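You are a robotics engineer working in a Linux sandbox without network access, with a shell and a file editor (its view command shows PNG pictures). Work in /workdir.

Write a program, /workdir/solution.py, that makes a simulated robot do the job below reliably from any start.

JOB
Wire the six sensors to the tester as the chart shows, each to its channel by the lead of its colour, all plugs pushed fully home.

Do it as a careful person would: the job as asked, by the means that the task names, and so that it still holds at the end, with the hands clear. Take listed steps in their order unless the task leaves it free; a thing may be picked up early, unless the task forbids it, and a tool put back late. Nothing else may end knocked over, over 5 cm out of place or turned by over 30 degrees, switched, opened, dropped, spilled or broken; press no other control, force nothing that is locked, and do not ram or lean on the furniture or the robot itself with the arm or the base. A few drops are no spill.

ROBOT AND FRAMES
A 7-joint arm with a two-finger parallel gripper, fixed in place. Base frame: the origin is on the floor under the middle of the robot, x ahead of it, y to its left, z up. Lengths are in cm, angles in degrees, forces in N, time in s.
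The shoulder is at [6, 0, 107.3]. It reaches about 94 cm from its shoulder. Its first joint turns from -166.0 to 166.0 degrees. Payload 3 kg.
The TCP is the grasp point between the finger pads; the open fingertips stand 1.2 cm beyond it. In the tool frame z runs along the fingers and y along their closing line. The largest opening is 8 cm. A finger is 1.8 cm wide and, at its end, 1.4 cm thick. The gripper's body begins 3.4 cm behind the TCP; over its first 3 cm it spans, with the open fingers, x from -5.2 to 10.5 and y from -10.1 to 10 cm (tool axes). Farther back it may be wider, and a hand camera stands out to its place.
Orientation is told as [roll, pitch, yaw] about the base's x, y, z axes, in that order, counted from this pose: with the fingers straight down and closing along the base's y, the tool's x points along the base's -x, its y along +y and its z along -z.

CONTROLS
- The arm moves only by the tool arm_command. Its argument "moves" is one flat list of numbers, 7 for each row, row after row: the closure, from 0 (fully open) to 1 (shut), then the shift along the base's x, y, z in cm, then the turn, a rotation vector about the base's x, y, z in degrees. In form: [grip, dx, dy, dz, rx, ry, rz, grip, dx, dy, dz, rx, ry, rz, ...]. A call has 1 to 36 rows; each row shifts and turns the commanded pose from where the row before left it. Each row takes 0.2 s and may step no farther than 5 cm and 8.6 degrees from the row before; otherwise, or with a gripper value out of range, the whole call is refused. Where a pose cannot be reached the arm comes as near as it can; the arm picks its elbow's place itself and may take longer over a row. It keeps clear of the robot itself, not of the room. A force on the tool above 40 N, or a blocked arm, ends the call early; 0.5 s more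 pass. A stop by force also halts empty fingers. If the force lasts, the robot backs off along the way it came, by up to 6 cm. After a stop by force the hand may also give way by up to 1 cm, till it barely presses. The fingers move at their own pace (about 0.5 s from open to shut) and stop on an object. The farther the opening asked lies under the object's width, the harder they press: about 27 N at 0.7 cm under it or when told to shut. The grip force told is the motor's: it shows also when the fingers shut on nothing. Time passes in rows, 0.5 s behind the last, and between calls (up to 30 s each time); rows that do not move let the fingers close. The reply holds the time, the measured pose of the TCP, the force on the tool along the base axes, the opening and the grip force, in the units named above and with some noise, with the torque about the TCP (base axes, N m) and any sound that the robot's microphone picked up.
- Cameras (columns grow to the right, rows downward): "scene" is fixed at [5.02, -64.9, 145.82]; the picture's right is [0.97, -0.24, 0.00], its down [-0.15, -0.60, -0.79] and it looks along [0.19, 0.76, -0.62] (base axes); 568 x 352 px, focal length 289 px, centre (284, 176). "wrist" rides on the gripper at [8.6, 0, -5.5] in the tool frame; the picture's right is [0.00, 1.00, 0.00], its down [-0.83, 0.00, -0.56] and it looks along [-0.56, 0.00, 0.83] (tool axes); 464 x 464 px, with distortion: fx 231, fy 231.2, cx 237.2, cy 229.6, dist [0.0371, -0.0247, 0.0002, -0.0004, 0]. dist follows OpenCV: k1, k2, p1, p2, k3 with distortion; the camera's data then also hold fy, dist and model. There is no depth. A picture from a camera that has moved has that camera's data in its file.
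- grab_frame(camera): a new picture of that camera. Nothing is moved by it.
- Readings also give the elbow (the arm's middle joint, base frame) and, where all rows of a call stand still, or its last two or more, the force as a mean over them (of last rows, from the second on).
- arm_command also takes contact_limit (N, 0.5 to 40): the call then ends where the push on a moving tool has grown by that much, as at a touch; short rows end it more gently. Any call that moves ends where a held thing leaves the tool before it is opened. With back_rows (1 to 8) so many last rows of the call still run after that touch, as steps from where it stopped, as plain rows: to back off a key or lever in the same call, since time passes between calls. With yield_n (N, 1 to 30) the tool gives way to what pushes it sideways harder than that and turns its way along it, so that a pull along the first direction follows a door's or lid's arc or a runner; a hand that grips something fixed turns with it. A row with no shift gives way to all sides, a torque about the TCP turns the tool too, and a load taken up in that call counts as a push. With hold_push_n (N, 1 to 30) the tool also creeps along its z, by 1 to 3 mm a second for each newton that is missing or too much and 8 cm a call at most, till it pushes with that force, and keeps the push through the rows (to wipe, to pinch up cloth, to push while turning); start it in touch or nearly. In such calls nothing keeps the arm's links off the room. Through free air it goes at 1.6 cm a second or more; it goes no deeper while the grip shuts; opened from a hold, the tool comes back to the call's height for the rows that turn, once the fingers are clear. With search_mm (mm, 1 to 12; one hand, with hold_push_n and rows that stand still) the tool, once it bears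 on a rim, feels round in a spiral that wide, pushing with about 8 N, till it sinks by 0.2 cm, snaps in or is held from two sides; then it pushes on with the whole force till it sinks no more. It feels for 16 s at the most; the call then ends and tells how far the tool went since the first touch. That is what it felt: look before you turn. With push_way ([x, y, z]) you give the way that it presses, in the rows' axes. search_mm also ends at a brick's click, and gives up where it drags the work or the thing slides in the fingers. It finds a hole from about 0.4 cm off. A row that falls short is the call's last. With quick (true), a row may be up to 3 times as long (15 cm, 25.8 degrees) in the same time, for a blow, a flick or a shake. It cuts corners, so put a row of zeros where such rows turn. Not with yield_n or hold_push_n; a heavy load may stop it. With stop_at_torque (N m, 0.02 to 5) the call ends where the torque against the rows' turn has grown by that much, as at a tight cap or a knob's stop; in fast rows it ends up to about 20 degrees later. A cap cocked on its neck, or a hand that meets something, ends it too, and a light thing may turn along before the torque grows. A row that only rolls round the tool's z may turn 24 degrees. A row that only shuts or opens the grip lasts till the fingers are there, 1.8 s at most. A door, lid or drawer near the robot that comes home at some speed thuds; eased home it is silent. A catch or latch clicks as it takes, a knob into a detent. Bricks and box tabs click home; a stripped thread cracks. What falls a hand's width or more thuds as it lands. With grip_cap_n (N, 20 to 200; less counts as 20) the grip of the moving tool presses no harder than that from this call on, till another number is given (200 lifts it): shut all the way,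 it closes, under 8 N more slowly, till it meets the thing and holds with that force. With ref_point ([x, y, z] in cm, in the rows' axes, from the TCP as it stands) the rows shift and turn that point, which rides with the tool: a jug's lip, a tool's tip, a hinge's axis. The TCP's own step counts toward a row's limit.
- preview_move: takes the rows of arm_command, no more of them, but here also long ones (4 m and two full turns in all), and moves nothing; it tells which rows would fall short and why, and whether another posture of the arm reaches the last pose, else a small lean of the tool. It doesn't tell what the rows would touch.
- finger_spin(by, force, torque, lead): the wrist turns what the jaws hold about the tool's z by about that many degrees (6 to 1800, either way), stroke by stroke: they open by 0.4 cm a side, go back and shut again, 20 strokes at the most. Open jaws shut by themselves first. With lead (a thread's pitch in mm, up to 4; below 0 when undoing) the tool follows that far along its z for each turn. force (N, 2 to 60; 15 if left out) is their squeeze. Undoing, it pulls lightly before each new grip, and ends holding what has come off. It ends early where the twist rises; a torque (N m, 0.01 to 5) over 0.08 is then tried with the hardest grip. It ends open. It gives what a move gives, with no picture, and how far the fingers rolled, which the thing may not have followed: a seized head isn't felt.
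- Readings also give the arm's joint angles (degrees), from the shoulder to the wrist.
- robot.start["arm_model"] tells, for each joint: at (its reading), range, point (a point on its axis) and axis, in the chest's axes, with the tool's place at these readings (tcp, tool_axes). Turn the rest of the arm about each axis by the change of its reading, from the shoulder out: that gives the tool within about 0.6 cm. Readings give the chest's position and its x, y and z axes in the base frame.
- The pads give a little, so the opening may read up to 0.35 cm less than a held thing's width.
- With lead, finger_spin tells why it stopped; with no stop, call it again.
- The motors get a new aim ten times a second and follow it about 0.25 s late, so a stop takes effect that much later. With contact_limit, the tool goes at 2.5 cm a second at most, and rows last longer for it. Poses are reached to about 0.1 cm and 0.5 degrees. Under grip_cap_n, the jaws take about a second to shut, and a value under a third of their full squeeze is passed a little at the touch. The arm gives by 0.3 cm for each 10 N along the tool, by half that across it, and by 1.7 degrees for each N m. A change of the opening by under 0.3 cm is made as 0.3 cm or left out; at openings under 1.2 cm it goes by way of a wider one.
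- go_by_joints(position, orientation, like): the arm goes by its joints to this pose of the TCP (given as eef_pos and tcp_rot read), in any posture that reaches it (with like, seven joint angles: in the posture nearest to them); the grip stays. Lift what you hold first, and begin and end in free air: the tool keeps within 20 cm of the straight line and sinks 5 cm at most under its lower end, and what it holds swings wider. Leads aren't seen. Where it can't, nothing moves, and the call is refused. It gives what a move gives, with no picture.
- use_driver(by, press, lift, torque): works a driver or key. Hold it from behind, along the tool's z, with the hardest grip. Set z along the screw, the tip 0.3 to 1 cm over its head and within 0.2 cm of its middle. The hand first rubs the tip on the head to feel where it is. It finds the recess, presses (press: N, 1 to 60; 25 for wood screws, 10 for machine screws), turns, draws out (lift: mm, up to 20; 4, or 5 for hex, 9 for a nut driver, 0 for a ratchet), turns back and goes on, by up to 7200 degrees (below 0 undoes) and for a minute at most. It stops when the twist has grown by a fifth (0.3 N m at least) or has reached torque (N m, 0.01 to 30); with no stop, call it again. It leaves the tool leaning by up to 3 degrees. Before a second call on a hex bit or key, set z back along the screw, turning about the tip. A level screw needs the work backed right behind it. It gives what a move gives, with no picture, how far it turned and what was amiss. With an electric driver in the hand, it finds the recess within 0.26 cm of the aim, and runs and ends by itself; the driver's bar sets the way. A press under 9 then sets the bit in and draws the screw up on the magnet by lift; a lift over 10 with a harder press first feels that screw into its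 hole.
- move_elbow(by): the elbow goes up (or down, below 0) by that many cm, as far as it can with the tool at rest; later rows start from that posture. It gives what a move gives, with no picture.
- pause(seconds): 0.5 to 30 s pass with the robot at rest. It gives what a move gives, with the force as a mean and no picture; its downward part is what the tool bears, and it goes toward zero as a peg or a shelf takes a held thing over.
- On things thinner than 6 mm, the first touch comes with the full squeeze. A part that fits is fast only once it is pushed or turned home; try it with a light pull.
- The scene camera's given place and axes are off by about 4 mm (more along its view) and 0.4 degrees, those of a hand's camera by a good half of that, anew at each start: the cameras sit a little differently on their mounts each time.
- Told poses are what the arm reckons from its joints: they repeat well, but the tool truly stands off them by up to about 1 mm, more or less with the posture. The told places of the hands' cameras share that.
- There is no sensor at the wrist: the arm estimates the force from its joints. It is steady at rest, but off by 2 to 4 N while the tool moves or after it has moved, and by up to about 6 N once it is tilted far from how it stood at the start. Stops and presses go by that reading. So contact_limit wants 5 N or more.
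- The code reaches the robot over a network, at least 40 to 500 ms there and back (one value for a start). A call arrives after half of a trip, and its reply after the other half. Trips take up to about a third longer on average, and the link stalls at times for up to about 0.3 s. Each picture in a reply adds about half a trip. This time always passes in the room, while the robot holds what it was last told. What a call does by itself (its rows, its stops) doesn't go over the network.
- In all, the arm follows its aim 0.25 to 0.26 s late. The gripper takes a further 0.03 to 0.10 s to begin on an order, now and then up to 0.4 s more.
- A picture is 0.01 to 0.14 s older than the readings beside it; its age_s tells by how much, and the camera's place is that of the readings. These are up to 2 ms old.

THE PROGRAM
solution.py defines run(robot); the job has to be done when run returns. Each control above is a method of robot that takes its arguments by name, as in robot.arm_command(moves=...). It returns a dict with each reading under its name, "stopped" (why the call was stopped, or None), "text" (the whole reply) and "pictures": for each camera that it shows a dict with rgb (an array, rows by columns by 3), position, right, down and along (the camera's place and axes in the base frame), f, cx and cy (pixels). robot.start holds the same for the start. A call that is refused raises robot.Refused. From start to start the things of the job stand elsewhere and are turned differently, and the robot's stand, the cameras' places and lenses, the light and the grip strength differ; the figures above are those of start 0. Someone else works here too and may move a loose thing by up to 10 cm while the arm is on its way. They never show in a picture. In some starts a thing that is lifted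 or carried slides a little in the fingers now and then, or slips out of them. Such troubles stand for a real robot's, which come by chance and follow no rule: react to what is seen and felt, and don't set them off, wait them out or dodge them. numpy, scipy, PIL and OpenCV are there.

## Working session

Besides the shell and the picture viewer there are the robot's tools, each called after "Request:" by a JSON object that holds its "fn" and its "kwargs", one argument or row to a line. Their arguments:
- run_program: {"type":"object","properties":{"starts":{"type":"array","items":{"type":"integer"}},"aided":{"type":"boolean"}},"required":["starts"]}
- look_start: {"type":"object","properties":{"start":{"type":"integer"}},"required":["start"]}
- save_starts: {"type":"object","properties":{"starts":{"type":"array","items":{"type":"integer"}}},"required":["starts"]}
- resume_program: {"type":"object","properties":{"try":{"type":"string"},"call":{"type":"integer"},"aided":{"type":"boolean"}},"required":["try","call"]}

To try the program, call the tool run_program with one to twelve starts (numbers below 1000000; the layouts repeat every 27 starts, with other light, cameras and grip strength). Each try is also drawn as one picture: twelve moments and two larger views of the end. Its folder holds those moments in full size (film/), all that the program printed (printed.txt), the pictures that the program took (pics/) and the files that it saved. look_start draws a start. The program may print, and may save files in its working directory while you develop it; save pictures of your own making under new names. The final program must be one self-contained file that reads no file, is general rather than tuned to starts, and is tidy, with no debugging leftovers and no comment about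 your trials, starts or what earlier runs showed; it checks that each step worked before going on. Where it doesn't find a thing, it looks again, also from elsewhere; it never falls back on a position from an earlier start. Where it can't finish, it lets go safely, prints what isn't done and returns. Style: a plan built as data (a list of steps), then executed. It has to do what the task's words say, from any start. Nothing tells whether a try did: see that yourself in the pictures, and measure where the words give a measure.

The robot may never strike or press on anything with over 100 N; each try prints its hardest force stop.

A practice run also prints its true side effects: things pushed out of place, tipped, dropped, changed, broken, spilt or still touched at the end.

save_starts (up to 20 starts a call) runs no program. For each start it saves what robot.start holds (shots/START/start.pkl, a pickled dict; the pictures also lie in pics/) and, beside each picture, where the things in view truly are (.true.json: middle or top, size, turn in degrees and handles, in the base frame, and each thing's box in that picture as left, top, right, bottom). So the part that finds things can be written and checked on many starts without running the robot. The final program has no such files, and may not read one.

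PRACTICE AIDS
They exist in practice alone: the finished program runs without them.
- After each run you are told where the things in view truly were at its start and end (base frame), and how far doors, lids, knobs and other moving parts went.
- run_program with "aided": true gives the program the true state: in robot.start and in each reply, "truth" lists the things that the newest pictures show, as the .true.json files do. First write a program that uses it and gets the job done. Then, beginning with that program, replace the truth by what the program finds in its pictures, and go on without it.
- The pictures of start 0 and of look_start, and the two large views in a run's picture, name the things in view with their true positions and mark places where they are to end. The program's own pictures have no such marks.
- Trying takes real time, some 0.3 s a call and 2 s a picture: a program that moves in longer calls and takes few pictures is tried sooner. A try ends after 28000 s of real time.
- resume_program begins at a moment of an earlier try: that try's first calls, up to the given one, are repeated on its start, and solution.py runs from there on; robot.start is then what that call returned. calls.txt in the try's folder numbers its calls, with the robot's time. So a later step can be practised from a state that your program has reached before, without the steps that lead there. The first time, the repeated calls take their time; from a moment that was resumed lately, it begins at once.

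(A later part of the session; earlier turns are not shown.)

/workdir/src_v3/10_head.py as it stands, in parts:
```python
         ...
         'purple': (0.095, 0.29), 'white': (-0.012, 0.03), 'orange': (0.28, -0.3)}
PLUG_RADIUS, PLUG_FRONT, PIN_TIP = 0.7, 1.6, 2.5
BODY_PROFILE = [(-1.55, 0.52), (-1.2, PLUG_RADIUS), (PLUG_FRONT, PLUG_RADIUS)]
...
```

Request:
{"fn": "run_program", "kwargs": {
  "starts": [20027,30044,30030,30033,30046,30037,30031,30040],
  "aided": true
}}

```text
start 20027: the program ran to its end; ended at 879 s after 311 calls; force stops 0; side effects: none; picture: runs/019_start20027/film.png
truly, at the start (base frame, cm): yellow lead middle [53.1, 24.6, 74.3]; yellow plug middle [64.9, 28.5, 74.7], turned -88.0 degrees; yellow plug middle [65.1, 21.5, 74.7], turned -88.0 degrees; blue lead middle [52.4, 34.6, 74.3]; blue plug middle [63.2, 40.9, 74.7], turned -76.0 degrees; blue plug middle [64.9, 34.1, 74.7], turned -76.0 degrees; red lead middle [64.9, -3.4, 74.3]; red plug middle [76.9, -0.2, 74.7], turned -91.0 degrees; red plug middle [76.8, -7.2, 74.7], turned -91.0 degrees; purple lead middle [62.2, 15.1, 74.3]; purple plug middle [71.9, 23.7, 74.7], turned -76.0 degrees; purple plug middle [73.6, 16.9, 74.7], turned -76.0 degrees; white lead middle [51.6, -38.1, 74.3]; white plug middle [60.4, -29.2, 74.7], turned -61.0 degrees; white plug middle [63.8, -35.3, 74.7], turned -61.0 degrees; orange lead middle [64.0, -22.2, 74.3]
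truly, at the end (base frame, cm): yellow lead middle [67.9, 24.6, 76.0]; yellow plug middle [78.0, 14.0, 78.2], turned 90.0 degrees; yellow plug middle [78.0, 36.1, 78.2], turned -90.0 degrees; blue lead middle [68.1, 17.6, 76.3]; blue plug middle [78.0, 5.2, 78.2], turned -90.0 degrees; blue plug middle [78.0, 29.5, 78.2], turned 90.0 degrees; red lead middle [67.9, 12.3, 76.1]; red plug middle [78.0, 0.8, 78.2], turned 90.0 degrees; red plug middle [78.0, 22.9, 78.2], turned -90.0 degrees; purple lead middle [68.8, -4.9, 75.8]; purple plug middle [78.0, 9.6, 78.2], turned -90.0 degrees; purple plug middle [78.0, -16.9, 78.2], turned -91.0 degrees; white lead middle [66.8, -15.2, 75.8]; white plug middle [78.0, -8.0, 78.2], turned -90.0 degrees; white plug middle [78.0, -23.5, 78.2], turned -90.0 degrees; orange lead middle [69.0, -17.3, 76.3]

start 30044: the program ran to its end; ended at 859 s after 298 calls; force stops 0; side effects: none; picture: runs/019_start30044/film.png
truly, at the start (base frame, cm): yellow lead middle [53.1, 24.6, 74.3]; yellow plug middle [64.9, 28.5, 74.7], turned -88.0 degrees; yellow plug middle [65.1, 21.5, 74.7], turned -88.0 degrees; blue lead middle [52.4, 34.6, 74.3]; blue plug middle [63.2, 40.9, 74.7], turned -76.0 degrees; blue plug middle [64.9, 34.1, 74.7], turned -76.0 degrees; red lead middle [64.9, -3.4, 74.3]; red plug middle [76.9, -0.2, 74.7], turned -91.0 degrees; red plug middle [76.8, -7.2, 74.7], turned -91.0 degrees; purple lead middle [62.2, 15.1, 74.3]; purple plug middle [71.9, 23.7, 74.7], turned -76.0 degrees; purple plug middle [73.6, 16.9, 74.7], turned -76.0 degrees; white lead middle [51.6, -38.1, 74.3]; white plug middle [60.4, -29.2, 74.7], turned -61.0 degrees; white plug middle [63.8, -35.3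, 74.7], turned -61.0 degrees; orange lead middle [64.0, -22.2, 74.3]
truly, at the end (base frame, cm): yellow lead middle [68.0, 24.7, 76.0]; yellow plug middle [78.0, 14.0, 78.2], turned 90.0 degrees; yellow plug middle [78.0, 36.1, 78.2], turned -90.0 degrees; blue lead middle [68.2, 17.7, 76.2]; blue plug middle [78.0, 5.2, 78.2], turned -90.0 degrees; blue plug middle [78.0, 29.5, 78.2], turned 90.0 degrees; red lead middle [67.6, 11.6, 76.0]; red plug middle [78.0, 0.8, 78.2], turned 90.0 degrees; red plug middle [78.0, 22.9, 78.2], turned -90.0 degrees; purple lead middle [69.0, -5.5, 75.8]; purple plug middle [77.9, 9.5, 78.2], turned -87.0 degrees; purple plug middle [78.0, -16.9, 78.2], turned -91.0 degrees; white lead middle [66.8, -15.2, 75.8]; white plug middle [78.0, -8.0, 78.2], turned -90.0 degrees; white plug middle [78.0, -23.5, 78.2], turned -90.0 degrees; orange lead middle [69.1, -17.4, 76.5]

start 30030: the program ran to its end; ended at 962 s after 335 calls; force stops 0; side effects: none; picture: runs/019_start30030/film.png
truly, at the start (base frame, cm): yellow lead middle [13.9, 37.3, 74.3]; yellow plug middle [17.0, 49.4, 74.7], turned -31.0 degrees; yellow plug middle [23.1, 45.8, 74.7], turned -31.0 degrees; blue lead middle [1.5, 54.3, 74.3]; blue plug middle [4.7, 66.3, 74.7], turned -31.0 degrees; blue plug middle [10.7, 62.7, 74.7], turned -31.0 degrees; red lead middle [32.7, 37.3, 74.3]; red plug middle [42.9, 44.7, 74.7], turned -71.0 degrees; red plug middle [45.1, 38.0, 74.7], turned -72.0 degrees; purple lead middle [24.3, 29.8, 74.4]; purple plug middle [33.3, 38.5, 74.7], turned -58.0 degrees; purple plug middle [36.2, 32.6, 74.7], turned -62.0 degrees; white lead middle [42.6, 5.1, 74.2]; white plug middle [51.3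, 14.0, 74.7], turned -61.0 degrees; white plug middle [54.7, 7.9, 74.7], turned -61.0 degrees; orange lead middle [48.1, 21.2, 74.3]
truly, at the end (base frame, cm): yellow lead middle [19.7, 54.8, 75.6]; yellow plug middle [19.0, 70.0, 78.2], turned -45.0 degrees; yellow plug middle [34.6, 54.4, 78.2], turned -45.0 degrees; blue lead middle [25.1, 50.3, 76.1]; blue plug middle [40.8, 48.2, 78.2], turned -45.0 degrees; blue plug middle [23.6, 65.4, 78.2], turned 135.0 degrees; red lead middle [29.3, 45.6, 75.9]; red plug middle [43.9, 45.1, 78.2], turned 135.0 degrees; red plug middle [28.3, 60.7, 78.2], turned -45.0 degrees; purple lead middle [40.6, 35.0, 76.0]; purple plug middle [37.7, 51.3, 78.2], turned -45.0 degrees; purple plug middle [56.5, 32.6, 78.2], turned -45.0 degrees; white lead middle [47.7, 25.6, 75.6]; white plug middle [50.2, 38.9, 78.2], turned -45.0 degrees; white plug middle [61.1, 27.9, 78.2], turned -45.0 degrees; orange lead middle [50.1, 25.9, 75.6]

start 30033: the program ran to its end; ended at 1149 s after 360 calls; force stops 0; side effects: none; picture: runs/019_start30033/film.png
truly, at the start (base frame, cm): yellow lead middle [18.2, 51.0, 74.4]; blue lead middle [0.8, 63.2, 74.3]; red lead middle [33.6, 42.7, 74.3]; red plug middle [42.7, 51.2, 74.7], turned -63.0 degrees; red plug middle [45.9, 45.0, 74.7], turned -63.0 degrees; purple lead middle [20.6, 42.5, 74.5]; purple plug middle [29.7, 50.7, 74.7], turned -67.0 degrees; purple plug middle [33.1, 44.6, 74.7], turned -64.0 degrees; white lead middle [63.9, 15.7, 74.3]; white plug middle [65.1, 28.1, 74.7], turned -22.0 degrees; white plug middle [71.6, 25.5, 74.7], turned -22.0 degrees; orange lead middle [46.6, 26.0, 74.3]; orange plug middle [49.7, 38.0, 74.7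], turned -31.0 degrees; orange plug middle [55.7, 34.5, 74.7], turned -31.0 degrees
truly, at the end (base frame, cm): yellow lead middle [19.6, 62.0, 75.7]; yellow plug middle [19.0, 77.1, 78.2], turned -45.0 degrees; yellow plug middle [34.6, 61.5, 78.2], turned -46.0 degrees; blue lead middle [25.1, 56.7, 76.3]; blue plug middle [40.8, 55.3, 78.2], turned 134.0 degrees; blue plug middle [23.6, 72.4, 78.1], turned 135.0 degrees; red lead middle [28.8, 52.8, 75.6]; red plug middle [28.3, 67.8, 78.2], turned -45.0 degrees; red plug middle [44.0, 52.2, 78.2], turned -45.0 degrees; purple lead middle [41.7, 43.6, 76.5]; purple plug middle [37.7, 58.4, 78.2], turned 135.0 degrees; purple plug middle [56.5, 39.7, 78.2], turned 134.0 degrees; white lead middle [48.5, 32.1, 76.2]; white plug middle [61.1, 35.0, 78.2], turned 135.0 degrees; white plug middle [50.2, 45.9, 78.2], turned -45.0 degrees; orange lead middle [50.0, 33.4, 76.0]

start 30046: the program ran to its end; ended at 791 s after 286 calls; force stops 0; side effects: none; picture: runs/019_start30046/film.png
truly, at the start (base frame, cm): yellow lead middle [11.7, 45.5, 74.3]; blue lead middle [3.9, 63.9, 74.3]; red lead middle [30.5, 33.4, 74.4]; red plug middle [32.3, 45.6, 74.7], turned -25.0 degrees; red plug middle [38.7, 42.9, 74.7], turned -27.0 degrees; purple lead middle [18.1, 60.8, 74.6]; white lead middle [47.5, 16.2, 74.3]; white plug middle [53.3, 27.2, 74.7], turned -44.0 degrees; white plug middle [58.3, 22.3, 74.7], turned -44.0 degrees; orange lead middle [36.0, 33.8, 74.3]; orange plug middle [46.8, 40.0, 74.7], turned -76.0 degrees; orange plug middle [48.4, 33.2, 74.7], turned -75.0 degrees
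truly, at the end (base frame, cm): yellow lead middle [16.2, 65.8, 76.0]; yellow plug middle [31.1, 65.0, 78.2], turned -45.0 degrees; yellow plug middle [15.5, 80.7, 78.2], turned 135.0 degrees; blue lead middle [21.8, 60.2, 75.9]; blue plug middle [20.1, 76.0, 78.2], turned -45.0 degrees; blue plug middle [37.3, 58.8, 78.2], turned -46.0 degrees; red lead middle [25.1, 56.4, 75.6]; red plug middle [24.8, 71.3, 78.2], turned -44.0 degrees; red plug middle [40.4, 55.7, 78.2], turned -46.0 degrees; purple lead middle [37.6, 45.6, 75.9]; purple plug middle [34.2, 61.9, 78.2], turned -45.0 degrees; purple plug middle [52.9, 43.2, 78.2], turned -45.0 degrees; white lead middle [44.1, 36.4, 75.6]; white plug middle [46.7, 49.5, 78.2], turned -45.0 degrees; white plug middle [57.6, 38.5, 78.2], turned -45.0 degrees; orange lead middle [46.4, 36.7, 75.8]

start 30037: the program ran to its end; ended at 864 s after 303 calls; force stops 0; side effects: none; picture: runs/019_start30037/film.png
truly, at the start (base frame, cm): yellow lead middle [25.1, 60.1, 74.3]; yellow plug middle [33.9, 69.0, 74.7], turned -61.0 degrees; yellow plug middle [37.3, 62.8, 74.7], turned -61.0 degrees; blue lead middle [18.3, 57.6, 74.4]; blue plug middle [24.8, 68.4, 74.7], turned -46.0 degrees; blue plug middle [29.3, 63.1, 74.7], turned -49.0 degrees; red lead middle [45.4, 42.9, 74.3]; red plug middle [54.3, 51.7, 74.7], turned -62.0 degrees; red plug middle [57.6, 45.5, 74.7], turned -62.0 degrees; purple lead middle [34.3, 46.2, 74.3]; purple plug middle [40.9, 56.8, 74.7], turned -48.0 degrees; purple plug middle [45.6, 51.6, 74.7], turned -48.0 degrees; white lead middle [61.7, 26.0, 74.3]; white plug middle [72.6, 31.8, 74.7], turned -77.0 degrees; white plug middle [74.1, 25.0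, 74.7], turned -77.0 degrees; orange lead middle [52.0, 25.2, 74.4]
truly, at the end (base frame, cm): yellow lead middle [30.5, 65.4, 75.5]; yellow plug middle [29.6, 80.7, 78.2], turned -45.0 degrees; yellow plug middle [45.2, 65.1, 78.2], turned -45.0 degrees; blue lead middle [35.9, 60.2, 75.9]; blue plug middle [34.3, 76.0, 78.2], turned -45.0 degrees; blue plug middle [51.4, 58.8, 78.2], turned -46.0 degrees; red lead middle [40.2, 56.4, 76.7]; red plug middle [38.9, 71.3, 78.2], turned 157.0 degrees; red plug middle [54.5, 55.7, 78.2], turned -46.0 degrees; purple lead middle [50.9, 46.0, 75.8]; purple plug middle [48.3, 61.9, 78.2], turned -45.0 degrees; purple plug middle [67.0, 43.2, 78.2], turned -46.0 degrees; white lead middle [59.2, 35.9, 75.9]; white plug middle [71.7, 38.5, 78.2], turned 135.0 degrees; white plug middle [60.7, 49.4, 78.1], turned -44.0 degrees; orange lead middle [60.6, 36.6, 76.3]

start 30031: the program ran to its end; ended at 858 s after 303 calls; force stops 0; side effects: none; picture: runs/019_start30031/film.png
truly, at the start (base frame, cm): yellow lead middle [7.7, 54.3, 74.4]; yellow plug middle [18.5, 60.5, 74.7], turned -74.0 degrees; yellow plug middle [20.2, 53.9, 74.7], turned -73.0 degrees; blue lead middle [3.3, 54.9, 74.4]; blue plug middle [2.6, 67.2, 74.7], turned -13.0 degrees; blue plug middle [9.4, 65.9, 74.7], turned -15.0 degrees; red lead middle [32.8, 29.9, 74.4]; red plug middle [37.4, 41.5, 74.7], turned -37.0 degrees; red plug middle [42.9, 37.2, 74.7], turned -39.0 degrees; purple lead middle [23.8, 50.9, 74.3]; purple plug middle [28.3, 62.9, 74.7], turned -43.0 degrees; purple plug middle [33.4, 58.1, 74.7], turned -43.0 degrees; white lead middle [51.8, 5.7, 74.3]; white plug middle [51.6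, 18.1, 74.7], turned -16.0 degrees; white plug middle [58.3, 16.2, 74.7], turned -16.0 degrees; orange lead middle [41.3, 28.0, 74.3]
truly, at the end (base frame, cm): yellow lead middle [19.5, 62.0, 75.7]; yellow plug middle [19.0, 77.1, 78.2], turned -45.0 degrees; yellow plug middle [34.6, 61.5, 78.2], turned -46.0 degrees; blue lead middle [24.9, 57.1, 76.4]; blue plug middle [40.8, 55.3, 78.2], turned -45.0 degrees; blue plug middle [23.7, 72.5, 78.2], turned 135.0 degrees; red lead middle [28.4, 53.0, 76.0]; red plug middle [28.3, 67.8, 78.2], turned -45.0 degrees; red plug middle [44.0, 52.2, 78.2], turned -45.0 degrees; purple lead middle [40.9, 42.1, 75.8]; purple plug middle [37.7, 58.4, 78.2], turned -45.0 degrees; purple plug middle [56.5, 39.7, 78.2], turned -45.0 degrees; white lead middle [47.6, 32.8, 75.7]; white plug middle [50.2, 45.9, 78.2], turned -45.0 degrees; white plug middle [61.1, 35.0, 78.2], turned -45.0 degrees; orange lead middle [50.1, 32.9, 75.6]

start 30040: the program ran to its end; ended at 851 s after 318 calls; force stops 0; side effects: none; picture: runs/019_start30040/film.png
truly, at the start (base frame, cm): yellow lead middle [9.9, 49.0, 74.3]; yellow plug middle [12.0, 61.3, 74.7], turned -26.0 degrees; yellow plug middle [18.3, 58.2, 74.7], turned -26.0 degrees; blue lead middle [5.6, 65.7, 74.3]; blue plug middle [8.8, 77.7, 74.7], turned -31.0 degrees; blue plug middle [14.8, 74.1, 74.7], turned -31.0 degrees; red lead middle [34.1, 38.9, 74.3]; red plug middle [38.2, 50.7, 74.7], turned -35.0 degrees; red plug middle [43.9, 46.7, 74.7], turned -35.0 degrees; purple lead middle [20.6, 57.9, 74.3]; purple plug middle [22.2, 70.9, 74.7], turned -48.0 degrees; purple plug middle [26.9, 65.7, 74.7], turned -48.0 degrees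; white lead middle [48.8, 23.3, 74.3]; white plug middle [57.2, 32.5, 74.7], turned -59.0 degrees; white plug middle [60.8, 26.6, 74.7], turned -59.0 degrees; orange lead middle [37.8, 26.5, 74.3]
truly, at the end (base frame, cm): yellow lead middle [16.0, 66.1, 75.7]; yellow plug middle [31.1, 65.0, 78.2], turned -45.0 degrees; yellow plug middle [15.4, 80.7, 78.2], turned 135.0 degrees; blue lead middle [21.9, 60.0, 76.1]; blue plug middle [20.1, 76.0, 78.2], turned -45.0 degrees; blue plug middle [37.3, 58.8, 78.2], turned -45.0 degrees; red lead middle [25.1, 56.4, 75.7]; red plug middle [24.8, 71.3, 78.2], turned -45.0 degrees; red plug middle [40.4, 55.7, 78.2], turned -45.0 degrees; purple lead middle [38.0, 45.6, 75.9]; purple plug middle [34.2, 61.9, 78.2], turned -45.0 degrees; purple plug middle [52.9, 43.2, 78.2], turned -46.0 degrees; white lead middle [44.8, 35.7, 76.4]; white plug middle [57.6, 38.5, 78.2], turned 135.0 degrees; white plug middle [46.6, 49.5, 78.2], turned -45.0 degrees; orange lead middle [46.2, 36.7, 77.1]
```

```bash
cd /workdir; dev/sm 019 2200 | cut -c1-1300; grep -h "fit_seated" runs/019_start30044/o.txt | grep "purple,4"; dev/lg 019_start30044 28 70 | grep -v "OOR\|J\[" | cut -c1-110
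```

```text
019_start20027 ['311', '878.6']  ybrypbr-wpw- x -1.58..-1.53 
  154 RED; 158 G(P(-2.7,-10.1 y-2) -8.9 c6.1 y2 l5); 162 * take T(-11.6,-10.2,1.5 y2 l5) F[0.9,1.3,2.4] gap 0.27 g38; 162 free_place P(-14.0,-24.1 y-1); 170 G(P(-14.7,-21.9 y17) -5.7 c5.7 y14 l5); 174 * take T(-20.1,-23.5,1.4 y14 l5) F[1.7,2.0,2.0] gap 0.26 g38; 174 free_place P(-22.0,-27.9 y8); 
019_start30030 ['335', '961.7']  ybrypbr-wpw- x -1.55..-1.46 
  25 YELLOW; gj; gj; 55 G(P(-22.6,39.9 y77) -0.1 c5.6 y77 l20); 57 refit_lying P(-22.7,39.7,1.0 y76 p12); 62 hold[-0.12, -0.18, -5.3, 0.91]; 
  69 ORANGE; gj; 107 push(7) -> False; 107 withdraw(7); 112 * insert T(-1.9,-6.6,5.3 y0 l17) F[-6.4,0.5,-0.2] gap 1.30 g31 snap  [0.46, 0.46, 0.03]; 
  116 RED; 120 G(P(-5.8,-7.9 y-27) -5.7 c5.7 y-24 l5); 124 * take T(-11.0,-5.6,1.4 y-24 l5) F[0.3,-0.0,-0.1] gap 0.28 g32; 124 free_place P(-10.0,-19.9 y-14); 132 refit_lying P(-10.8,-21.5,1.0 y-42 p14); gj; 
  215 BLUE; 248 * carry T(-22.8,25.5,8.1 y85 l20) F[0.3,-1.0,-0.7] gap 0.00 g23 SLIP; 248 carry(1) -> False; 250 survey([blue]); gj; 
  271 PURPLE; 273 G(P(-12.1,-12.0 y-40) -5.7 c5.8 y-38 l5); 277 * take T(-16.5,-8.6,1.4 y-38 l5) F[1.1,-1.6,-0.2] gap 0.30 g32; 277 free_place P(-24.0,-10.0 y-40); gj; gj; 
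019_start30031 ['303', '857.4']  ybrypbrowpw- x -1.54..-1.40 
  201 RED; 205 G(P(-13.7,-5.1 y9) -7.3 c6.0 y12 l5); 209 * take T(-20.9,-6.2,1.4 y11 l5) F[0.5,0.8,-0.1] gap 0.27 g32; 209 free_place P(-20.0,2.8 y5); 
019_start30033 ['360', '1148.6']  ybrypbrowpwo x -1.59..-1.46 
  119 RED; gj; 155 * carry T(-22.1,-3.9,10.8 y-87 l20) F[-1.4,0.3,-1.2] gap 0.00 g22 thud SLIP; 155 carry(6) -> False; 157 survey([red]); gj; 
  220 PURPLE; 226 * take T(-16.2,0.0,1.8 y-89 l20) F[-1.4,-0.3,-0.5] gap 2.82 g0 touch; 238 hold[0.65, -0.08, 0.21, 0.89]; 
  263 BLUE; 281 hold[0.14, -0.35, -13.65, 0.89]; 281 measure_hold False; 281 insert -> False; 281 free_place P(-24.0,2.2 y0); 302 hold[0.05, 0.21, -10.33, 0.91]; 302 measure_hold False; 302 insert -> False; 302 free_place P(-24.0,2.2 y0); gj; 312 refit_lying P(-24.3,2.1,1.0 y-9 p13); gj; 
019_start30037 ['303', '863.4']  ybrypbr-wpw- x -1.61..-1.47 
  68 YELLOW; 80 * connect T(-18.8,43.7,49.0 y42 l20) F[-1.2,-0.8,-0.0] gap 1.30 g40 thud; 
  148 PURPLE; 164 hold[0.07, -0.13, -8.37, 0.92]; 167 push(9) -> False; 167 withdraw(9); 172 * insert T(-1.8,-19.9,5.2 y-0 l14) F[-6.8,-0.3,-1.2] gap 1.30 g40 snap  [0.5, 0.51, 0.03]; 
  192 BLUE; 209 hold[0.12, -0.07, -5.38, 0.89]; 
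  232 RED; 236 G(P(-6.4,-11.7 y-8) -0.4 c4.7 y-28 l25); 239 * take T(-6.7,-11.8,3.9 y-28 l26 r1) F[-1.8,-0.5,9.9] gap 2.79 g0 touch; 240 * take T(-6.6,-11.8,3.8 y-28 l25 r1) F[-2.8,-0.6,3.8] gap 2.79 g0 touch; 243 take -> False ; 247 G(P(-4.6,-4.8 y-15) -5.7 c5.7 y-12 l5); 251 * take T(-10.1,-3.3,1.4 y-13 l5) F[-0.5,-1.8,0.5] gap 0.27 g40; 251 free_place P(-22.0,7.1 y-7); 
019_start30040 ['318', '850.8']  ybrypbr-wpw- x -1.54..-1.54 
  160 WHITE; gj; 194 * carry T(-23.2,-34.2,9.4 y-86 l20) F[1.0,1.3,0.5] gap 0.00 g27 SLIP; 194 carry(10) -> False; 196 survey([white]); gj; 
  221 ORANGE; 243 push(11) -> False; 243 withdraw(11); 248 * insert T(-2.0,-33.1,5.2 y0 l19) F[-6.9,0.9,3.0] gap 1.29 g36 snap  [0.56, 0.54, 0.13]; 
019_start30044 ['298', '858.6']  ybrypbr-wpw- x -1.61..-1.49 
  157 RED; 161 G(P(-2.7,-10.0 y-2) -8.9 c6.1 y0 l5); 165 * take T(-11.6,-10.2,1.4 y0 l5) F[-0.6,2.8,1.4] gap 0.27 g44; 165 free_place P(-12.0,-24.0 y-1); 166 * lay_down T(-14.8,-16.6,7.0 y1 l5) F[3.4,5.8,0.4] gap 0.27 g45 touch; 166 sink(); 
019_start30046 ['286', '791.0']  ybrypbrowpwo x -1.51..-1.36 
  72  182.4   fit_seated(purple,4) -> -0.05
 293  847.6   fit_seated(purple,4) -> -0.00
33 survey -> True
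33 order() -> [purple,yellow,orange,red,white,blue]
33 connect(purple)
35  take(purple,G(P(-5.98,13.83 y14) -0.4 c0.0 y14 l20))
37   refit_lying(purple,P(-5.98,13.83 y14)) -> P(-5.98,13.83 y14)
40   * take T(-6.32,13.71,1.62 y14 l20) F[0.6,-0.3,2.6] gap 1.29 g44
44  choose_landing(purple) -> [9,[-23.0,9.0,0.0]]
48  insert(purple,9)
49    fit_held [[0.14,-0.1,0.44],0.91]
49   measure_hold(purple,9) -> True
51    * push T(-1.97,-19.94,5.10 y0 l20) F[-1.6,2.2,-0.2] gap 1.29 g44 snap touch
52   push(9) -> True
56   fit_seated(purple,9) -> -0.03
58  take(purple,G(P(-21.97,5.61 y76) -0.4 c0.0 y76 l20))
60   refit_lying(purple,P(-21.97,5.61 y76)) -> P(-21.97,5.61 y76)
63   * take T(-22.07,5.33,1.58 y76 l20) F[0.6,-0.1,0.8] gap 1.29 g44
64  insert(purple,4)
65    fit_held [[0.03,-0.1,0.68],0.84]
65   measure_hold(purple,4) -> True
67    * push T(-1.89,6.61,5.09 y-0 l20) F[-2.6,-0.9,0.4] gap 1.29 g44 snap touch
68   push(4) -> True
```

```bash
cd /workdir; cp -r src src_v4; cat src/[1-9]*.py > solution.py; python3 - <<'E'
import ast,re,collections
s=open('/workdir/solution.py').read(); t=ast.parse(s)
words=collections.Counter(re.findall(r'[A-Za-z_]\w*',re.sub(r'""".*?"""|#.*?\n','',s,flags=re.S)))
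for n in ast.walk(t):
    if isinstance(n,(ast.FunctionDef,ast.ClassDef)) and words[n.name]<2 and not n.name.startswith('__'): print('unused def',n.name)
    if isinstance(n,ast.FunctionDef):
        st={m.id for m in ast.walk(n) if isinstance(m,ast.Name) and isinstance(m.ctx,ast.Store)}|{a.arg for a in n.args.args}
        ld={m.id for m in ast.walk(n) if isinstance(m,ast.Name) and isinstance(m.ctx,ast.Load)}
        if st-ld-{'_','self'}: print('unused local',n.name,st-ld-{'_','self'})
for w,c in words.items():
    if c==1 and w.isupper(): print('once',w)
attrs=collections.Counter((m.attr,type(m.ctx).__name__) for m in ast.walk(t) if isinstance(m,ast.Attribute))
print([a for a,k in attrs if k=='Store' and (a,'Load') not in attrs])
print([l for l in s.split('\n') if re.search(r'open\(|pickle|truth|print\(|trial|debug|TODO',l)])
print(len(s.split('\n')),max(map(len,s.split('\n'))))
E
python3 -c "import solution"; rm -rf __pycache__; grep -n '#' solution.py | grep -v -- '-----'; md5sum solution.py
```

```text
unused def run
once ABCDEF
once ABC123456DEF
once A
once B
once C
once D
once E
once F
once PIN_TIP
once INTER_CUBIC
[]
["        print('Not done:', trouble)"]
1477 120
18:# The robot.
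25:# Edges of an open finger's pad in the tool frame: middle, outward normal, length.
29:# The tester and the sensors.
36:# Their outlines: range in x, range in y, height.
42:# The chart, in a frame at its foot: the way up its face, and its rows and columns.
46:# Strokes of its signs; each pair of digits is a point, rightward and upward, from 0 to 9.
56:# The leads.  Tints are (red - green, blue - yellow) shares with the tester's lid as white.
62:# A lead that hangs from the hand: how far below and behind the grasp point its other plug ends.
875:        # The closing fingers turn what they take into line with them.
928:    # Finding the rig and reading the chart.
977:    # Keeping track of the loose plugs.
1043:    # Taking a plug and laying it down.
1169:    # Carrying a plug to its socket.
1190:        # The trailing plug may jerk once as it comes free.
1254:    # Putting a plug into its socket.
af8976593600fdc01dc449e7ab332822  solution.py
```

```bash
cd /workdir; sed -i 's/^PLUG_RADIUS, PLUG_FRONT, PIN_TIP = 0.7, 1.6, 2.5/PLUG_RADIUS, PLUG_FRONT = 0.7, 1.6/' src/10_head.py; cat src/[1-9]*.py > solution.py; python3 -c "import solution"; rm -rf __pycache__; grep -c PIN_TIP solution.py; md5sum solution.py
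```

```text
0
b1a5bed19363c722869434bcc95ab9fb  solution.py
```

Request:
{"fn": "run_program", "kwargs": {
  "starts": [41013,41016,41017,41023,41024,41028,41031,41032,41036,41037,41039,41041],
  "aided": false
}}

```text
start 41013: the program ran to its end; ended at 882 s after 289 calls; force stops 0; side effects: none; picture: runs/020_start41013/film.png
truly, at the start (base frame, cm): yellow lead middle [58.3, 37.2, 74.3]; yellow plug middle [70.1, 39.4, 74.7], turned -89.0 degrees; yellow plug middle [70.2, 32.4, 74.7], turned -89.0 degrees; blue lead middle [58.9, 52.9, 74.3]; blue plug middle [68.5, 60.7, 74.7], turned -67.0 degrees; blue plug middle [71.3, 54.2, 74.7], turned -67.0 degrees; red lead middle [52.3, 20.0, 74.3]; red plug middle [64.5, 17.1, 74.7], turned -119.0 degrees; red plug middle [61.0, 11.0, 74.7], turned -119.0 degrees; purple lead middle [50.4, 31.1, 74.3]; purple plug middle [62.9, 32.0, 74.7], turned -102.0 degrees; purple plug middle [61.3, 25.2, 74.7], turned -102.0 degrees; white lead middle [58.1, -20.4, 74.3]; white plug middle [67.4, -12.1, 74.7], turned -64.0 degrees; white plug middle [70.4, -18.4, 74.7], turned -64.0 degrees; orange lead middle [43.0, 5.0, 74.2]
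truly, at the end (base frame, cm): yellow lead middle [63.0, 40.3, 75.9]; yellow plug middle [73.0, 29.0, 78.2], turned -90.0 degrees; yellow plug middle [73.0, 51.1, 78.2], turned 90.0 degrees; blue lead middle [62.9, 32.6, 77.2]; blue plug middle [73.0, 20.2, 78.2], turned -90.0 degrees; blue plug middle [73.0, 44.5, 78.2], turned 90.0 degrees; red lead middle [62.7, 26.5, 75.6]; red plug middle [73.0, 37.9, 78.2], turned -90.0 degrees; red plug middle [73.0, 15.8, 78.2], turned -90.0 degrees; purple lead middle [63.6, 10.9, 75.7]; purple plug middle [73.0, 24.6, 78.2], turned -90.0 degrees; purple plug middle [73.0, -1.9, 78.2], turned -90.0 degrees; white lead middle [61.9, -0.5, 75.6]; white plug middle [73.0, 7.0, 78.2], turned -90.0 degrees; white plug middle [73.0, -8.5, 78.2], turned -90.0 degrees; orange lead middle [63.8, -1.9, 75.8]

start 41016: the program ran to its end; ended at 761 s after 285 calls; force stops 0; side effects: none; picture: runs/020_start41016/film.png
truly, at the start (base frame, cm): yellow lead middle [18.1, 52.3, 74.3]; blue lead middle [13.3, 65.5, 74.3]; red lead middle [46.8, 37.6, 74.3]; red plug middle [57.4, 44.1, 74.7], turned -42.0 degrees; purple lead middle [35.2, 49.4, 74.3]; white lead middle [59.4, 11.6, 74.3]; white plug middle [65.3, 22.6, 74.7], turned -45.0 degrees; white plug middle [70.3, 17.7, 74.7], turned -45.0 degrees; orange lead middle [53.6, 20.6, 74.3]; orange plug middle [58.9, 31.9, 74.7], turned -41.0 degrees; orange plug middle [64.1, 27.3, 74.7], turned -41.0 degrees
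truly, at the end (base frame, cm): yellow lead middle [27.1, 62.0, 76.0]; yellow plug middle [41.7, 61.5, 78.2], turned 135.0 degrees; yellow plug middle [26.0, 77.1, 78.2], turned -45.0 degrees; blue lead middle [32.1, 56.9, 76.7]; blue plug middle [47.9, 55.3, 78.2], turned -45.0 degrees; blue plug middle [30.7, 72.5, 78.2], turned 135.0 degrees; red lead middle [35.5, 53.0, 75.8]; red plug middle [35.4, 67.8, 78.2], turned -45.0 degrees; red plug middle [51.0, 52.2, 78.2], turned -45.0 degrees; purple lead middle [47.7, 42.8, 75.7]; purple plug middle [63.5, 39.7, 78.2], turned -45.0 degrees; purple plug middle [44.8, 58.4, 78.2], turned 135.0 degrees; white lead middle [55.4, 32.3, 76.4]; white plug middle [68.2, 35.0, 78.2], turned 135.0 degrees; white plug middle [57.2, 46.0, 78.2], turned -45.0 degrees; orange lead middle [57.0, 33.3, 75.8]

start 41017: the program ran to its end; ended at 808 s after 284 calls; force stops 0; side effects: none; picture: runs/020_start41017/film.png
truly, at the start (base frame, cm): yellow lead middle [15.8, 46.5, 74.4]; yellow plug middle [22.5, 57.0, 74.7], turned -48.0 degrees; yellow plug middle [27.1, 51.8, 74.7], turned -49.0 degrees; blue lead middle [12.9, 63.4, 74.3]; blue plug middle [23.1, 70.6, 74.7], turned -38.0 degrees; red lead middle [43.0, 30.3, 74.3]; red plug middle [41.6, 42.7, 74.7], turned -10.0 degrees; red plug middle [48.5, 41.5, 74.7], turned -10.0 degrees; purple lead middle [23.4, 50.1, 74.3]; purple plug middle [31.6, 59.5, 74.7], turned -57.0 degrees; purple plug middle [35.4, 53.7, 74.7], turned -57.0 degrees; white lead middle [53.4, 8.7, 74.3]; white plug middle [56.6, 20.8, 74.7], turned -31.0 degrees; white plug middle [62.5, 17.2, 74.7], turned -31.0 degrees; orange lead middle [45.3, 16.5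, 74.3]; orange plug middle [48.1, 28.7, 74.7], turned -28.0 degrees
truly, at the end (base frame, cm): yellow lead middle [23.4, 58.3, 75.7]; yellow plug middle [22.5, 73.6, 78.3], turned -45.0 degrees; yellow plug middle [38.2, 58.0, 78.2], turned -45.0 degrees; blue lead middle [28.5, 53.5, 76.3]; blue plug middle [44.4, 51.7, 78.2], turned -45.0 degrees; blue plug middle [27.2, 68.9, 78.2], turned 135.0 degrees; red lead middle [32.1, 49.3, 75.7]; red plug middle [31.9, 64.2, 78.2], turned -45.0 degrees; red plug middle [47.5, 48.6, 78.2], turned -45.0 degrees; purple lead middle [43.8, 38.9, 75.8]; purple plug middle [41.3, 54.8, 78.2], turned -45.0 degrees; purple plug middle [60.0, 36.1, 78.2], turned -45.0 degrees; white lead middle [51.7, 28.7, 75.6]; white plug middle [53.7, 42.4, 78.2], turned -45.0 degrees; white plug middle [64.7, 31.4, 78.2], turned -45.0 degrees; orange lead middle [53.5, 29.4, 75.7]

start 41023: the program ran to its end; ended at 758 s after 280 calls; force stops 0; side effects: none; picture: runs/020_start41023/film.png
truly, at the start (base frame, cm): yellow lead middle [12.3, 59.7, 74.3]; yellow plug middle [19.4, 70.2, 74.7], turned -50.0 degrees; yellow plug middle [23.5, 64.5, 74.7], turned -53.0 degrees; blue lead middle [9.0, 69.8, 74.3]; blue plug middle [11.4, 81.8, 74.7], turned -27.0 degrees; blue plug middle [17.8, 78.9, 74.7], turned -31.0 degrees; red lead middle [41.7, 41.8, 74.3]; red plug middle [50.0, 51.1, 74.7], turned -58.0 degrees; red plug middle [53.7, 45.2, 74.7], turned -58.0 degrees; purple lead middle [29.9, 41.2, 74.3]; purple plug middle [33.1, 53.2, 74.7], turned -31.0 degrees; purple plug middle [39.1, 49.6, 74.7], turned -31.0 degrees; white lead middle [52.6, 22.6, 74.3]; white plug middle [63.1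, 29.2, 74.7], turned -75.0 degrees; white plug middle [65.0, 22.5, 74.7], turned -75.0 degrees; orange lead middle [35.0, 30.6, 74.3]
truly, at the end (base frame, cm): yellow lead middle [23.5, 65.5, 76.0]; yellow plug middle [38.1, 65.0, 78.2], turned 135.0 degrees; yellow plug middle [22.5, 80.7, 78.2], turned -45.0 degrees; blue lead middle [28.5, 60.5, 76.6]; blue plug middle [44.4, 58.8, 78.2], turned -45.0 degrees; blue plug middle [27.2, 76.0, 78.2], turned 135.0 degrees; red lead middle [32.3, 56.5, 76.1]; red plug middle [47.5, 55.7, 78.2], turned -45.0 degrees; red plug middle [31.8, 71.3, 78.2], turned 135.0 degrees; purple lead middle [44.2, 46.3, 75.7]; purple plug middle [60.0, 43.2, 78.2], turned -45.0 degrees; purple plug middle [41.3, 61.9, 78.2], turned 135.0 degrees; white lead middle [51.9, 35.8, 76.4]; white plug middle [64.7, 38.5, 78.2], turned 135.0 degrees; white plug middle [53.7, 49.5, 78.2], turned -45.0 degrees; orange lead middle [53.5, 36.9, 75.8]

start 41024: the program ran to its end; ended at 769 s after 283 calls; force stops 0; side effects: none; picture: runs/020_start41024/film.png
truly, at the start (base frame, cm): yellow lead middle [17.9, 62.5, 74.5]; yellow plug middle [28.7, 68.3, 74.7], turned -73.0 degrees; yellow plug middle [30.4, 61.6, 74.7], turned -80.0 degrees; blue lead middle [14.4, 65.2, 74.4]; blue plug middle [13.1, 75.4, 74.7], turned -25.0 degrees; blue plug middle [21.4, 77.8, 74.7], turned -21.0 degrees; red lead middle [43.1, 40.7, 74.3]; red plug middle [52.8, 48.6, 74.7], turned -67.0 degrees; red plug middle [55.5, 42.1, 74.7], turned -67.0 degrees; purple lead middle [27.7, 49.6, 74.3]; purple plug middle [39.0, 54.7, 74.7], turned -82.0 degrees; purple plug middle [40.0, 47.7, 74.7], turned -82.0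 degrees; white lead middle [58.9, 9.4, 74.3]; white plug middle [59.5, 21.9, 74.7], turned -19.0 degrees; white plug middle [66.1, 19.6, 74.7], turned -19.0 degrees; orange lead middle [54.9, 20.5, 74.3]
truly, at the end (base frame, cm): yellow lead middle [26.8, 61.8, 75.6]; yellow plug middle [26.1, 77.1, 78.2], turned -45.0 degrees; yellow plug middle [41.7, 61.5, 78.2], turned -46.0 degrees; blue lead middle [32.1, 57.0, 76.5]; blue plug middle [47.9, 55.3, 78.2], turned -45.0 degrees; blue plug middle [30.7, 72.5, 78.2], turned 135.0 degrees; red lead middle [36.3, 52.5, 75.9]; red plug middle [51.0, 52.2, 78.2], turned 135.0 degrees; red plug middle [35.4, 67.8, 78.2], turned -45.0 degrees; purple lead middle [47.7, 42.1, 75.8]; purple plug middle [44.8, 58.4, 78.2], turned -45.0 degrees; purple plug middle [63.5, 39.7, 78.2], turned -45.0 degrees; white lead middle [55.5, 32.2, 76.3]; white plug middle [68.2, 35.0, 78.2], turned 135.0 degrees; white plug middle [57.2, 45.9, 78.2], turned -45.0 degrees; orange lead middle [57.2, 33.4, 76.3]

start 41028: the program ran to its end; ended at 803 s after 297 calls; force stops 0; side effects: none; picture: runs/020_start41028/film.png
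truly, at the start (base frame, cm): yellow lead middle [23.9, 48.6, 74.3]; yellow plug middle [26.6, 60.8, 74.7], turned -29.0 degrees; yellow plug middle [32.7, 57.4, 74.7], turned -29.0 degrees; blue lead middle [8.4, 66.0, 74.3]; red lead middle [39.2, 40.6, 74.3]; red plug middle [50.1, 46.7, 74.7], turned -77.0 degrees; red plug middle [51.7, 39.9, 74.7], turned -77.0 degrees; purple lead middle [30.3, 40.3, 74.4]; purple plug middle [34.5, 52.0, 74.7], turned -36.0 degrees; purple plug middle [40.2, 47.9, 74.7], turned -37.0 degrees; white lead middle [65.3, 9.2, 74.3]; white plug middle [68.4, 21.2, 74.7], turned -31.0 degrees; white plug middle [74.4, 17.6, 74.7], turned -31.0 degrees; orange lead middle [52.2, 21.3, 74.3]; orange plug middle [58.3, 32.1, 74.7], turned -46.0 degrees; orange plug middle [63.2, 27.1, 74.7], turned -46.0 degrees
truly, at the end (base frame, cm): yellow lead middle [26.6, 62.5, 75.9]; yellow plug middle [41.7, 61.5, 78.2], turned -45.0 degrees; yellow plug middle [26.1, 77.1, 78.2], turned 134.0 degrees; blue lead middle [32.0, 57.1, 76.9]; blue plug middle [47.9, 55.3, 78.2], turned -45.0 degrees; blue plug middle [30.7, 72.5, 78.2], turned 135.0 degrees; red lead middle [35.8, 52.8, 75.7]; red plug middle [35.4, 67.8, 78.2], turned -45.0 degrees; red plug middle [51.0, 52.2, 78.2], turned -45.0 degrees; purple lead middle [47.4, 42.7, 75.6]; purple plug middle [44.8, 58.4, 78.2], turned -44.0 degrees; purple plug middle [63.5, 39.6, 78.2], turned -45.0 degrees; white lead middle [55.4, 32.2, 76.3]; white plug middle [68.2, 35.0, 78.2], turned 135.0 degrees; white plug middle [57.3, 45.9, 78.2], turned -45.0 degrees; orange lead middle [57.0, 33.3, 75.9]

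start 41031: the program ran to its end; ended at 814 s after 300 calls; force stops 0; side effects: none; picture: runs/020_start41031/film.png
truly, at the start (base frame, cm): yellow lead middle [8.6, 55.3, 74.3]; yellow plug middle [20.8, 57.4, 74.7], turned -64.0 degrees; blue lead middle [-7.7, 61.7, 74.3]; red lead middle [33.2, 34.8, 74.3]; red plug middle [39.2, 45.7, 74.7], turned -45.0 degrees; red plug middle [44.2, 40.8, 74.7], turned -45.0 degrees; purple lead middle [22.6, 46.0, 74.3]; purple plug middle [30.9, 55.3, 74.7], turned -58.0 degrees; purple plug middle [34.6, 49.3, 74.7], turned -58.0 degrees; white lead middle [43.0, 10.7, 74.3]; white plug middle [52.3, 19.0, 74.7], turned -65.0 degrees; white plug middle [55.3, 12.7, 74.7], turned -65.0 degrees; orange lead middle [38.8, 24.7, 74.3]; orange plug middle [44.7, 35.6, 74.7], turned -45.0 degrees; orange plug middle [49.7, 30.6, 74.7], turned -45.0 degrees
truly, at the end (base frame, cm): yellow lead middle [15.9, 59.0, 75.7]; yellow plug middle [31.1, 58.0, 78.2], turned -45.0 degrees; yellow plug middle [15.4, 73.6, 78.2], turned 135.0 degrees; blue lead middle [21.8, 53.0, 76.0]; blue plug middle [20.1, 68.9, 78.2], turned -45.0 degrees; blue plug middle [37.3, 51.8, 78.2], turned -45.0 degrees; red lead middle [26.1, 48.8, 76.2]; red plug middle [24.8, 64.3, 78.2], turned 136.0 degrees; red plug middle [40.4, 48.6, 78.2], turned -45.0 degrees; purple lead middle [37.0, 38.8, 75.7]; purple plug middle [34.2, 54.9, 78.2], turned -45.0 degrees; purple plug middle [52.9, 36.1, 78.2], turned -46.0 degrees; white lead middle [44.0, 29.3, 75.8]; white plug middle [46.6, 42.4, 78.2], turned -45.0 degrees; white plug middle [57.6, 31.5, 78.2], turned -45.0 degrees; orange lead middle [46.6, 30.0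, 76.0]

start 41032: the program ran to its end; ended at 939 s after 304 calls; force stops 0; side effects: none; picture: runs/020_start41032/film.png
truly, at the start (base frame, cm): yellow lead middle [6.6, 53.8, 74.4]; yellow plug middle [11.4, 65.2, 74.7], turned -39.0 degrees; yellow plug middle [16.9, 60.8, 74.7], turned -40.0 degrees; blue lead middle [-3.8, 65.0, 74.3]; blue plug middle [2.6, 75.7, 74.7], turned -47.0 degrees; blue plug middle [7.4, 70.6, 74.7], turned -47.0 degrees; red lead middle [31.9, 36.2, 74.3]; red plug middle [36.4, 47.8, 74.7], turned -37.0 degrees; red plug middle [42.0, 43.6, 74.7], turned -37.0 degrees; purple lead middle [13.6, 57.7, 74.3]; purple plug middle [22.6, 66.3, 74.7], turned -62.0 degrees; purple plug middle [25.8, 60.1, 74.7], turned -62.0 degrees; white lead middle [55.3, 13.4, 74.3]; white plug middle [56.3, 25.8, 74.7], turned -21.0 degrees; white plug middle [62.8, 23.2, 74.7], turned -21.0 degrees; orange lead middle [46.5, 29.7, 74.3]
truly, at the end (base frame, cm): yellow lead middle [16.3, 65.4, 75.5]; yellow plug middle [15.5, 80.7, 78.2], turned -45.0 degrees; yellow plug middle [31.1, 65.0, 78.2], turned -46.0 degrees; blue lead middle [21.5, 60.7, 76.4]; blue plug middle [37.3, 58.8, 78.2], turned -45.0 degrees; blue plug middle [20.1, 76.0, 78.2], turned 135.0 degrees; red lead middle [25.0, 56.5, 75.7]; red plug middle [24.8, 71.3, 78.2], turned -45.0 degrees; red plug middle [40.4, 55.7, 78.2], turned -45.0 degrees; purple lead middle [37.3, 45.5, 75.8]; purple plug middle [34.2, 61.9, 78.2], turned -44.0 degrees; purple plug middle [52.9, 43.2, 78.2], turned -46.0 degrees; white lead middle [44.9, 35.8, 76.1]; white plug middle [57.6, 38.5, 78.2], turned 135.0 degrees; white plug middle [46.6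, 49.5, 78.2], turned -45.0 degrees; orange lead middle [46.4, 36.6, 76.1]

start 41036: the program ran to its end; ended at 818 s after 288 calls; force stops 0; side effects: none; picture: runs/020_start41036/film.png
truly, at the start (base frame, cm): yellow lead middle [2.9, 56.6, 74.3]; yellow plug middle [11.5, 65.5, 74.7], turned -60.0 degrees; yellow plug middle [15.0, 59.4, 74.7], turned -60.0 degrees; blue lead middle [-9.7, 69.7, 74.3]; blue plug middle [1.2, 75.7, 74.7], turned -78.0 degrees; blue plug middle [2.7, 68.9, 74.7], turned -78.0 degrees; red lead middle [22.7, 35.9, 74.3]; red plug middle [31.1, 45.1, 74.7], turned -58.0 degrees; red plug middle [34.8, 39.2, 74.7], turned -58.0 degrees; purple lead middle [11.1, 46.4, 74.3]; purple plug middle [20.1, 54.9, 74.7], turned -63.0 degrees; purple plug middle [23.3, 48.7, 74.7], turned -63.0 degrees; white lead middle [41.4, 19.0, 74.3]; white plug middle [49.7, 28.3, 74.7], turned -58.0 degrees; white plug middle [53.4, 22.4, 74.7], turned -58.0 degrees; orange lead middle [35.1, 33.0, 74.3]
truly, at the end (base frame, cm): yellow lead middle [12.8, 61.8, 75.6]; yellow plug middle [11.9, 77.1, 78.2], turned -45.0 degrees; yellow plug middle [27.5, 61.5, 78.2], turned -46.0 degrees; blue lead middle [17.9, 57.1, 76.4]; blue plug middle [33.8, 55.3, 78.2], turned -45.0 degrees; blue plug middle [16.6, 72.5, 78.2], turned 134.0 degrees; red lead middle [21.6, 53.0, 76.1]; red plug middle [36.9, 52.2, 78.2], turned -45.0 degrees; red plug middle [21.3, 67.8, 78.2], turned 135.0 degrees; purple lead middle [33.4, 42.4, 75.8]; purple plug middle [30.7, 58.4, 78.2], turned -45.0 degrees; purple plug middle [49.4, 39.7, 78.2], turned -45.0 degrees; white lead middle [40.8, 32.8, 75.5]; white plug middle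 [43.1, 45.9, 78.3], turned -45.0 degrees; white plug middle [54.1, 35.0, 78.2], turned -45.0 degrees; orange lead middle [42.9, 33.0, 76.1]

start 41037: the program ran to its end; ended at 804 s after 284 calls; force stops 0; side effects: none; picture: runs/020_start41037/film.png
truly, at the start (base frame, cm): yellow lead middle [14.1, 54.7, 74.5]; yellow plug middle [21.3, 64.4, 74.7], turned -56.0 degrees; yellow plug middle [26.7, 58.5, 74.7], turned -60.0 degrees; blue lead middle [9.9, 61.9, 74.4]; blue plug middle [13.7, 74.2, 74.7], turned -30.0 degrees; blue plug middle [18.4, 70.2, 74.7], turned -29.0 degrees; red lead middle [30.1, 40.7, 74.3]; red plug middle [37.0, 51.1, 74.7], turned -50.0 degrees; red plug middle [41.5, 45.8, 74.7], turned -50.0 degrees; purple lead middle [25.5, 54.5, 74.3]; purple plug middle [31.9, 65.2, 74.7], turned -50.0 degrees; purple plug middle [36.6, 60.0, 74.7], turned -49.0 degrees; white lead middle [62.9, 6.5, 74.3]; white plug middle [62.7, 19.0, 74.7], turned -16.0 degrees; white plug middle [69.4, 17.1, 74.7], turned -16.0 degrees; orange lead middle [54.2, 23.8, 74.3]
truly, at the end (base frame, cm): yellow lead middle [26.6, 61.9, 75.9]; yellow plug middle [26.0, 77.1, 78.3], turned -45.0 degrees; yellow plug middle [41.7, 61.5, 78.2], turned -46.0 degrees; blue lead middle [32.2, 56.8, 76.4]; blue plug middle [47.9, 55.3, 78.2], turned -45.0 degrees; blue plug middle [30.7, 72.5, 78.2], turned 135.0 degrees; red lead middle [36.4, 52.5, 75.9]; red plug middle [51.0, 52.2, 78.2], turned 135.0 degrees; red plug middle [35.4, 67.8, 78.2], turned -45.0 degrees; purple lead middle [47.4, 42.3, 75.8]; purple plug middle [44.8, 58.4, 78.2], turned -45.0 degrees; purple plug middle [63.5, 39.7, 78.2], turned -46.0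 degrees; white lead middle [55.6, 32.4, 76.0]; white plug middle [68.2, 35.0, 78.2], turned 135.0 degrees; white plug middle [57.3, 45.9, 78.2], turned -45.0 degrees; orange lead middle [57.2, 32.8, 75.6]

start 41039: the program ran to its end; ended at 798 s after 285 calls; force stops 0; side effects: none; picture: runs/020_start41039/film.png
truly, at the start (base frame, cm): yellow lead middle [22.6, 66.7, 74.3]; blue lead middle [16.5, 54.9, 74.3]; red lead middle [49.7, 39.6, 74.3]; red plug middle [56.3, 50.2, 74.7], turned -48.0 degrees; red plug middle [61.0, 45.0, 74.7], turned -48.0 degrees; purple lead middle [32.5, 46.7, 74.3]; purple plug middle [44.8, 48.8, 74.7], turned -64.0 degrees; white lead middle [52.2, 16.9, 74.2]; white plug middle [61.8, 24.7, 74.7], turned -67.0 degrees; white plug middle [64.5, 18.3, 74.7], turned -67.0 degrees; orange lead middle [61.2, 28.1, 74.3]; orange plug middle [68.0, 36.5, 74.7], turned -36.0 degrees; orange plug middle [73.6, 32.3, 74.7], turned -36.0 degrees
truly, at the end (base frame, cm): yellow lead middle [30.4, 65.3, 75.7]; yellow plug middle [29.6, 80.7, 78.2], turned -45.0 degrees; yellow plug middle [45.2, 65.0, 78.2], turned -45.0 degrees; blue lead middle [35.6, 60.6, 75.9]; blue plug middle [34.3, 75.9, 78.3], turned -44.0 degrees; blue plug middle [51.4, 58.8, 78.2], turned -45.0 degrees; red lead middle [39.1, 56.5, 75.8]; red plug middle [38.9, 71.3, 78.2], turned -45.0 degrees; red plug middle [54.6, 55.7, 78.2], turned -45.0 degrees; purple lead middle [51.2, 46.3, 75.7]; purple plug middle [67.1, 43.2, 78.2], turned -45.0 degrees; purple plug middle [48.3, 61.9, 78.2], turned 135.0 degrees; white lead middle [58.1, 36.3, 75.8]; white plug middle [60.8, 49.5, 78.2], turned -45.0 degrees; white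 plug middle [71.7, 38.5, 78.2], turned -45.0 degrees; orange lead middle [61.2, 37.2, 76.2]

start 41041: the program ran to its end; ended at 805 s after 293 calls; force stops 0; side effects: none; picture: runs/020_start41041/film.png
truly, at the start (base frame, cm): yellow lead middle [57.4, 40.6, 74.4]; yellow plug middle [69.8, 40.2, 74.7], turned -107.0 degrees; yellow plug middle [67.8, 33.6, 74.7], turned -108.0 degrees; blue lead middle [60.0, 47.1, 74.4]; red lead middle [55.8, 10.5, 74.5]; red plug middle [68.2, 9.1, 74.7], turned -117.0 degrees; red plug middle [65.0, 2.9, 74.7], turned -117.0 degrees; purple lead middle [50.1, 21.5, 74.3]; purple plug middle [62.3, 18.9, 74.7], turned -119.0 degrees; purple plug middle [58.9, 12.7, 74.7], turned -119.0 degrees; white lead middle [57.8, -26.1, 74.3]; white plug middle [69.2, -21.0, 74.7], turned -82.0 degrees; white plug middle [70.1, -27.9, 74.7], turned -82.0 degrees; orange lead middle [45.8, 6.9, 74.3]; orange plug middle [58.2, 5.9, 74.7], turned -111.0 degrees; orange plug middle [55.7, -0.7, 74.7], turned -111.0 degrees
truly, at the end (base frame, cm): yellow lead middle [62.7, 34.7, 75.6]; yellow plug middle [73.0, 46.1, 78.2], turned -90.0 degrees; yellow plug middle [73.0, 24.0, 78.2], turned -91.0 degrees; blue lead middle [62.9, 27.6, 76.9]; blue plug middle [73.0, 15.2, 78.2], turned -90.0 degrees; blue plug middle [73.0, 39.5, 78.2], turned 90.0 degrees; red lead middle [62.7, 21.7, 75.6]; red plug middle [73.0, 32.9, 78.2], turned -90.0 degrees; red plug middle [73.0, 10.8, 78.2], turned -90.0 degrees; purple lead middle [63.9, 6.7, 76.4]; purple plug middle [73.0, -6.9, 78.2], turned -91.0 degrees; purple plug middle [73.0, 19.6, 78.2], turned 90.0 degrees; white lead middle [61.9,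 -6.4, 76.2]; white plug middle [73.0, -13.5, 78.2], turned 90.0 degrees; white plug middle [73.0, 2.0, 78.2], turned -90.0 degrees; orange lead middle [63.5, -7.2, 75.8]
```

```bash
cd /workdir; d=runs/020_start41028; ls $d; ls $d/pics | tail -8; ls $d/pics | wc -l; wc -c runs/020*/printed.txt | tail -13; cut -d' ' -f4- $d/calls.txt | sort | uniq -c | sort -rn | head; cat $d/pics/$(ls $d/pics | grep json | tail -1) | head -c 700
```

```text
calls.txt
film
film.png
pics
printed.txt
solution.py
336_wrist.json
336_wrist.png
338_wrist.json
338_wrist.png
340_wrist.json
340_wrist.png
342_wrist.json
342_wrist.png
150
0 runs/020_start41013/printed.txt
0 runs/020_start41016/printed.txt
0 runs/020_start41017/printed.txt
0 runs/020_start41023/printed.txt
0 runs/020_start41024/printed.txt
0 runs/020_start41028/printed.txt
0 runs/020_start41031/printed.txt
0 runs/020_start41032/printed.txt
0 runs/020_start41036/printed.txt
0 runs/020_start41037/printed.txt
0 runs/020_start41039/printed.txt
0 runs/020_start41041/printed.txt
0 total
    213 arm_command
     73 grab_frame
      8 move_elbow
      3 go_by_joints
{"position": [64.86, 32.31, 92.11], "right": [-0.7084, 0.7058, 0.0015], "down": [0.6164, 0.6176, 0.4885], "along": [0.3438, 0.347, -0.8725], "f": 231.0, "cx": 237.2, "cy": 229.6, "fy": 231.2, "dist": [0.0371, -0.0247, 0.0002, -0.0004, 0], "model": "radial", "age_s": 0.024}
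```

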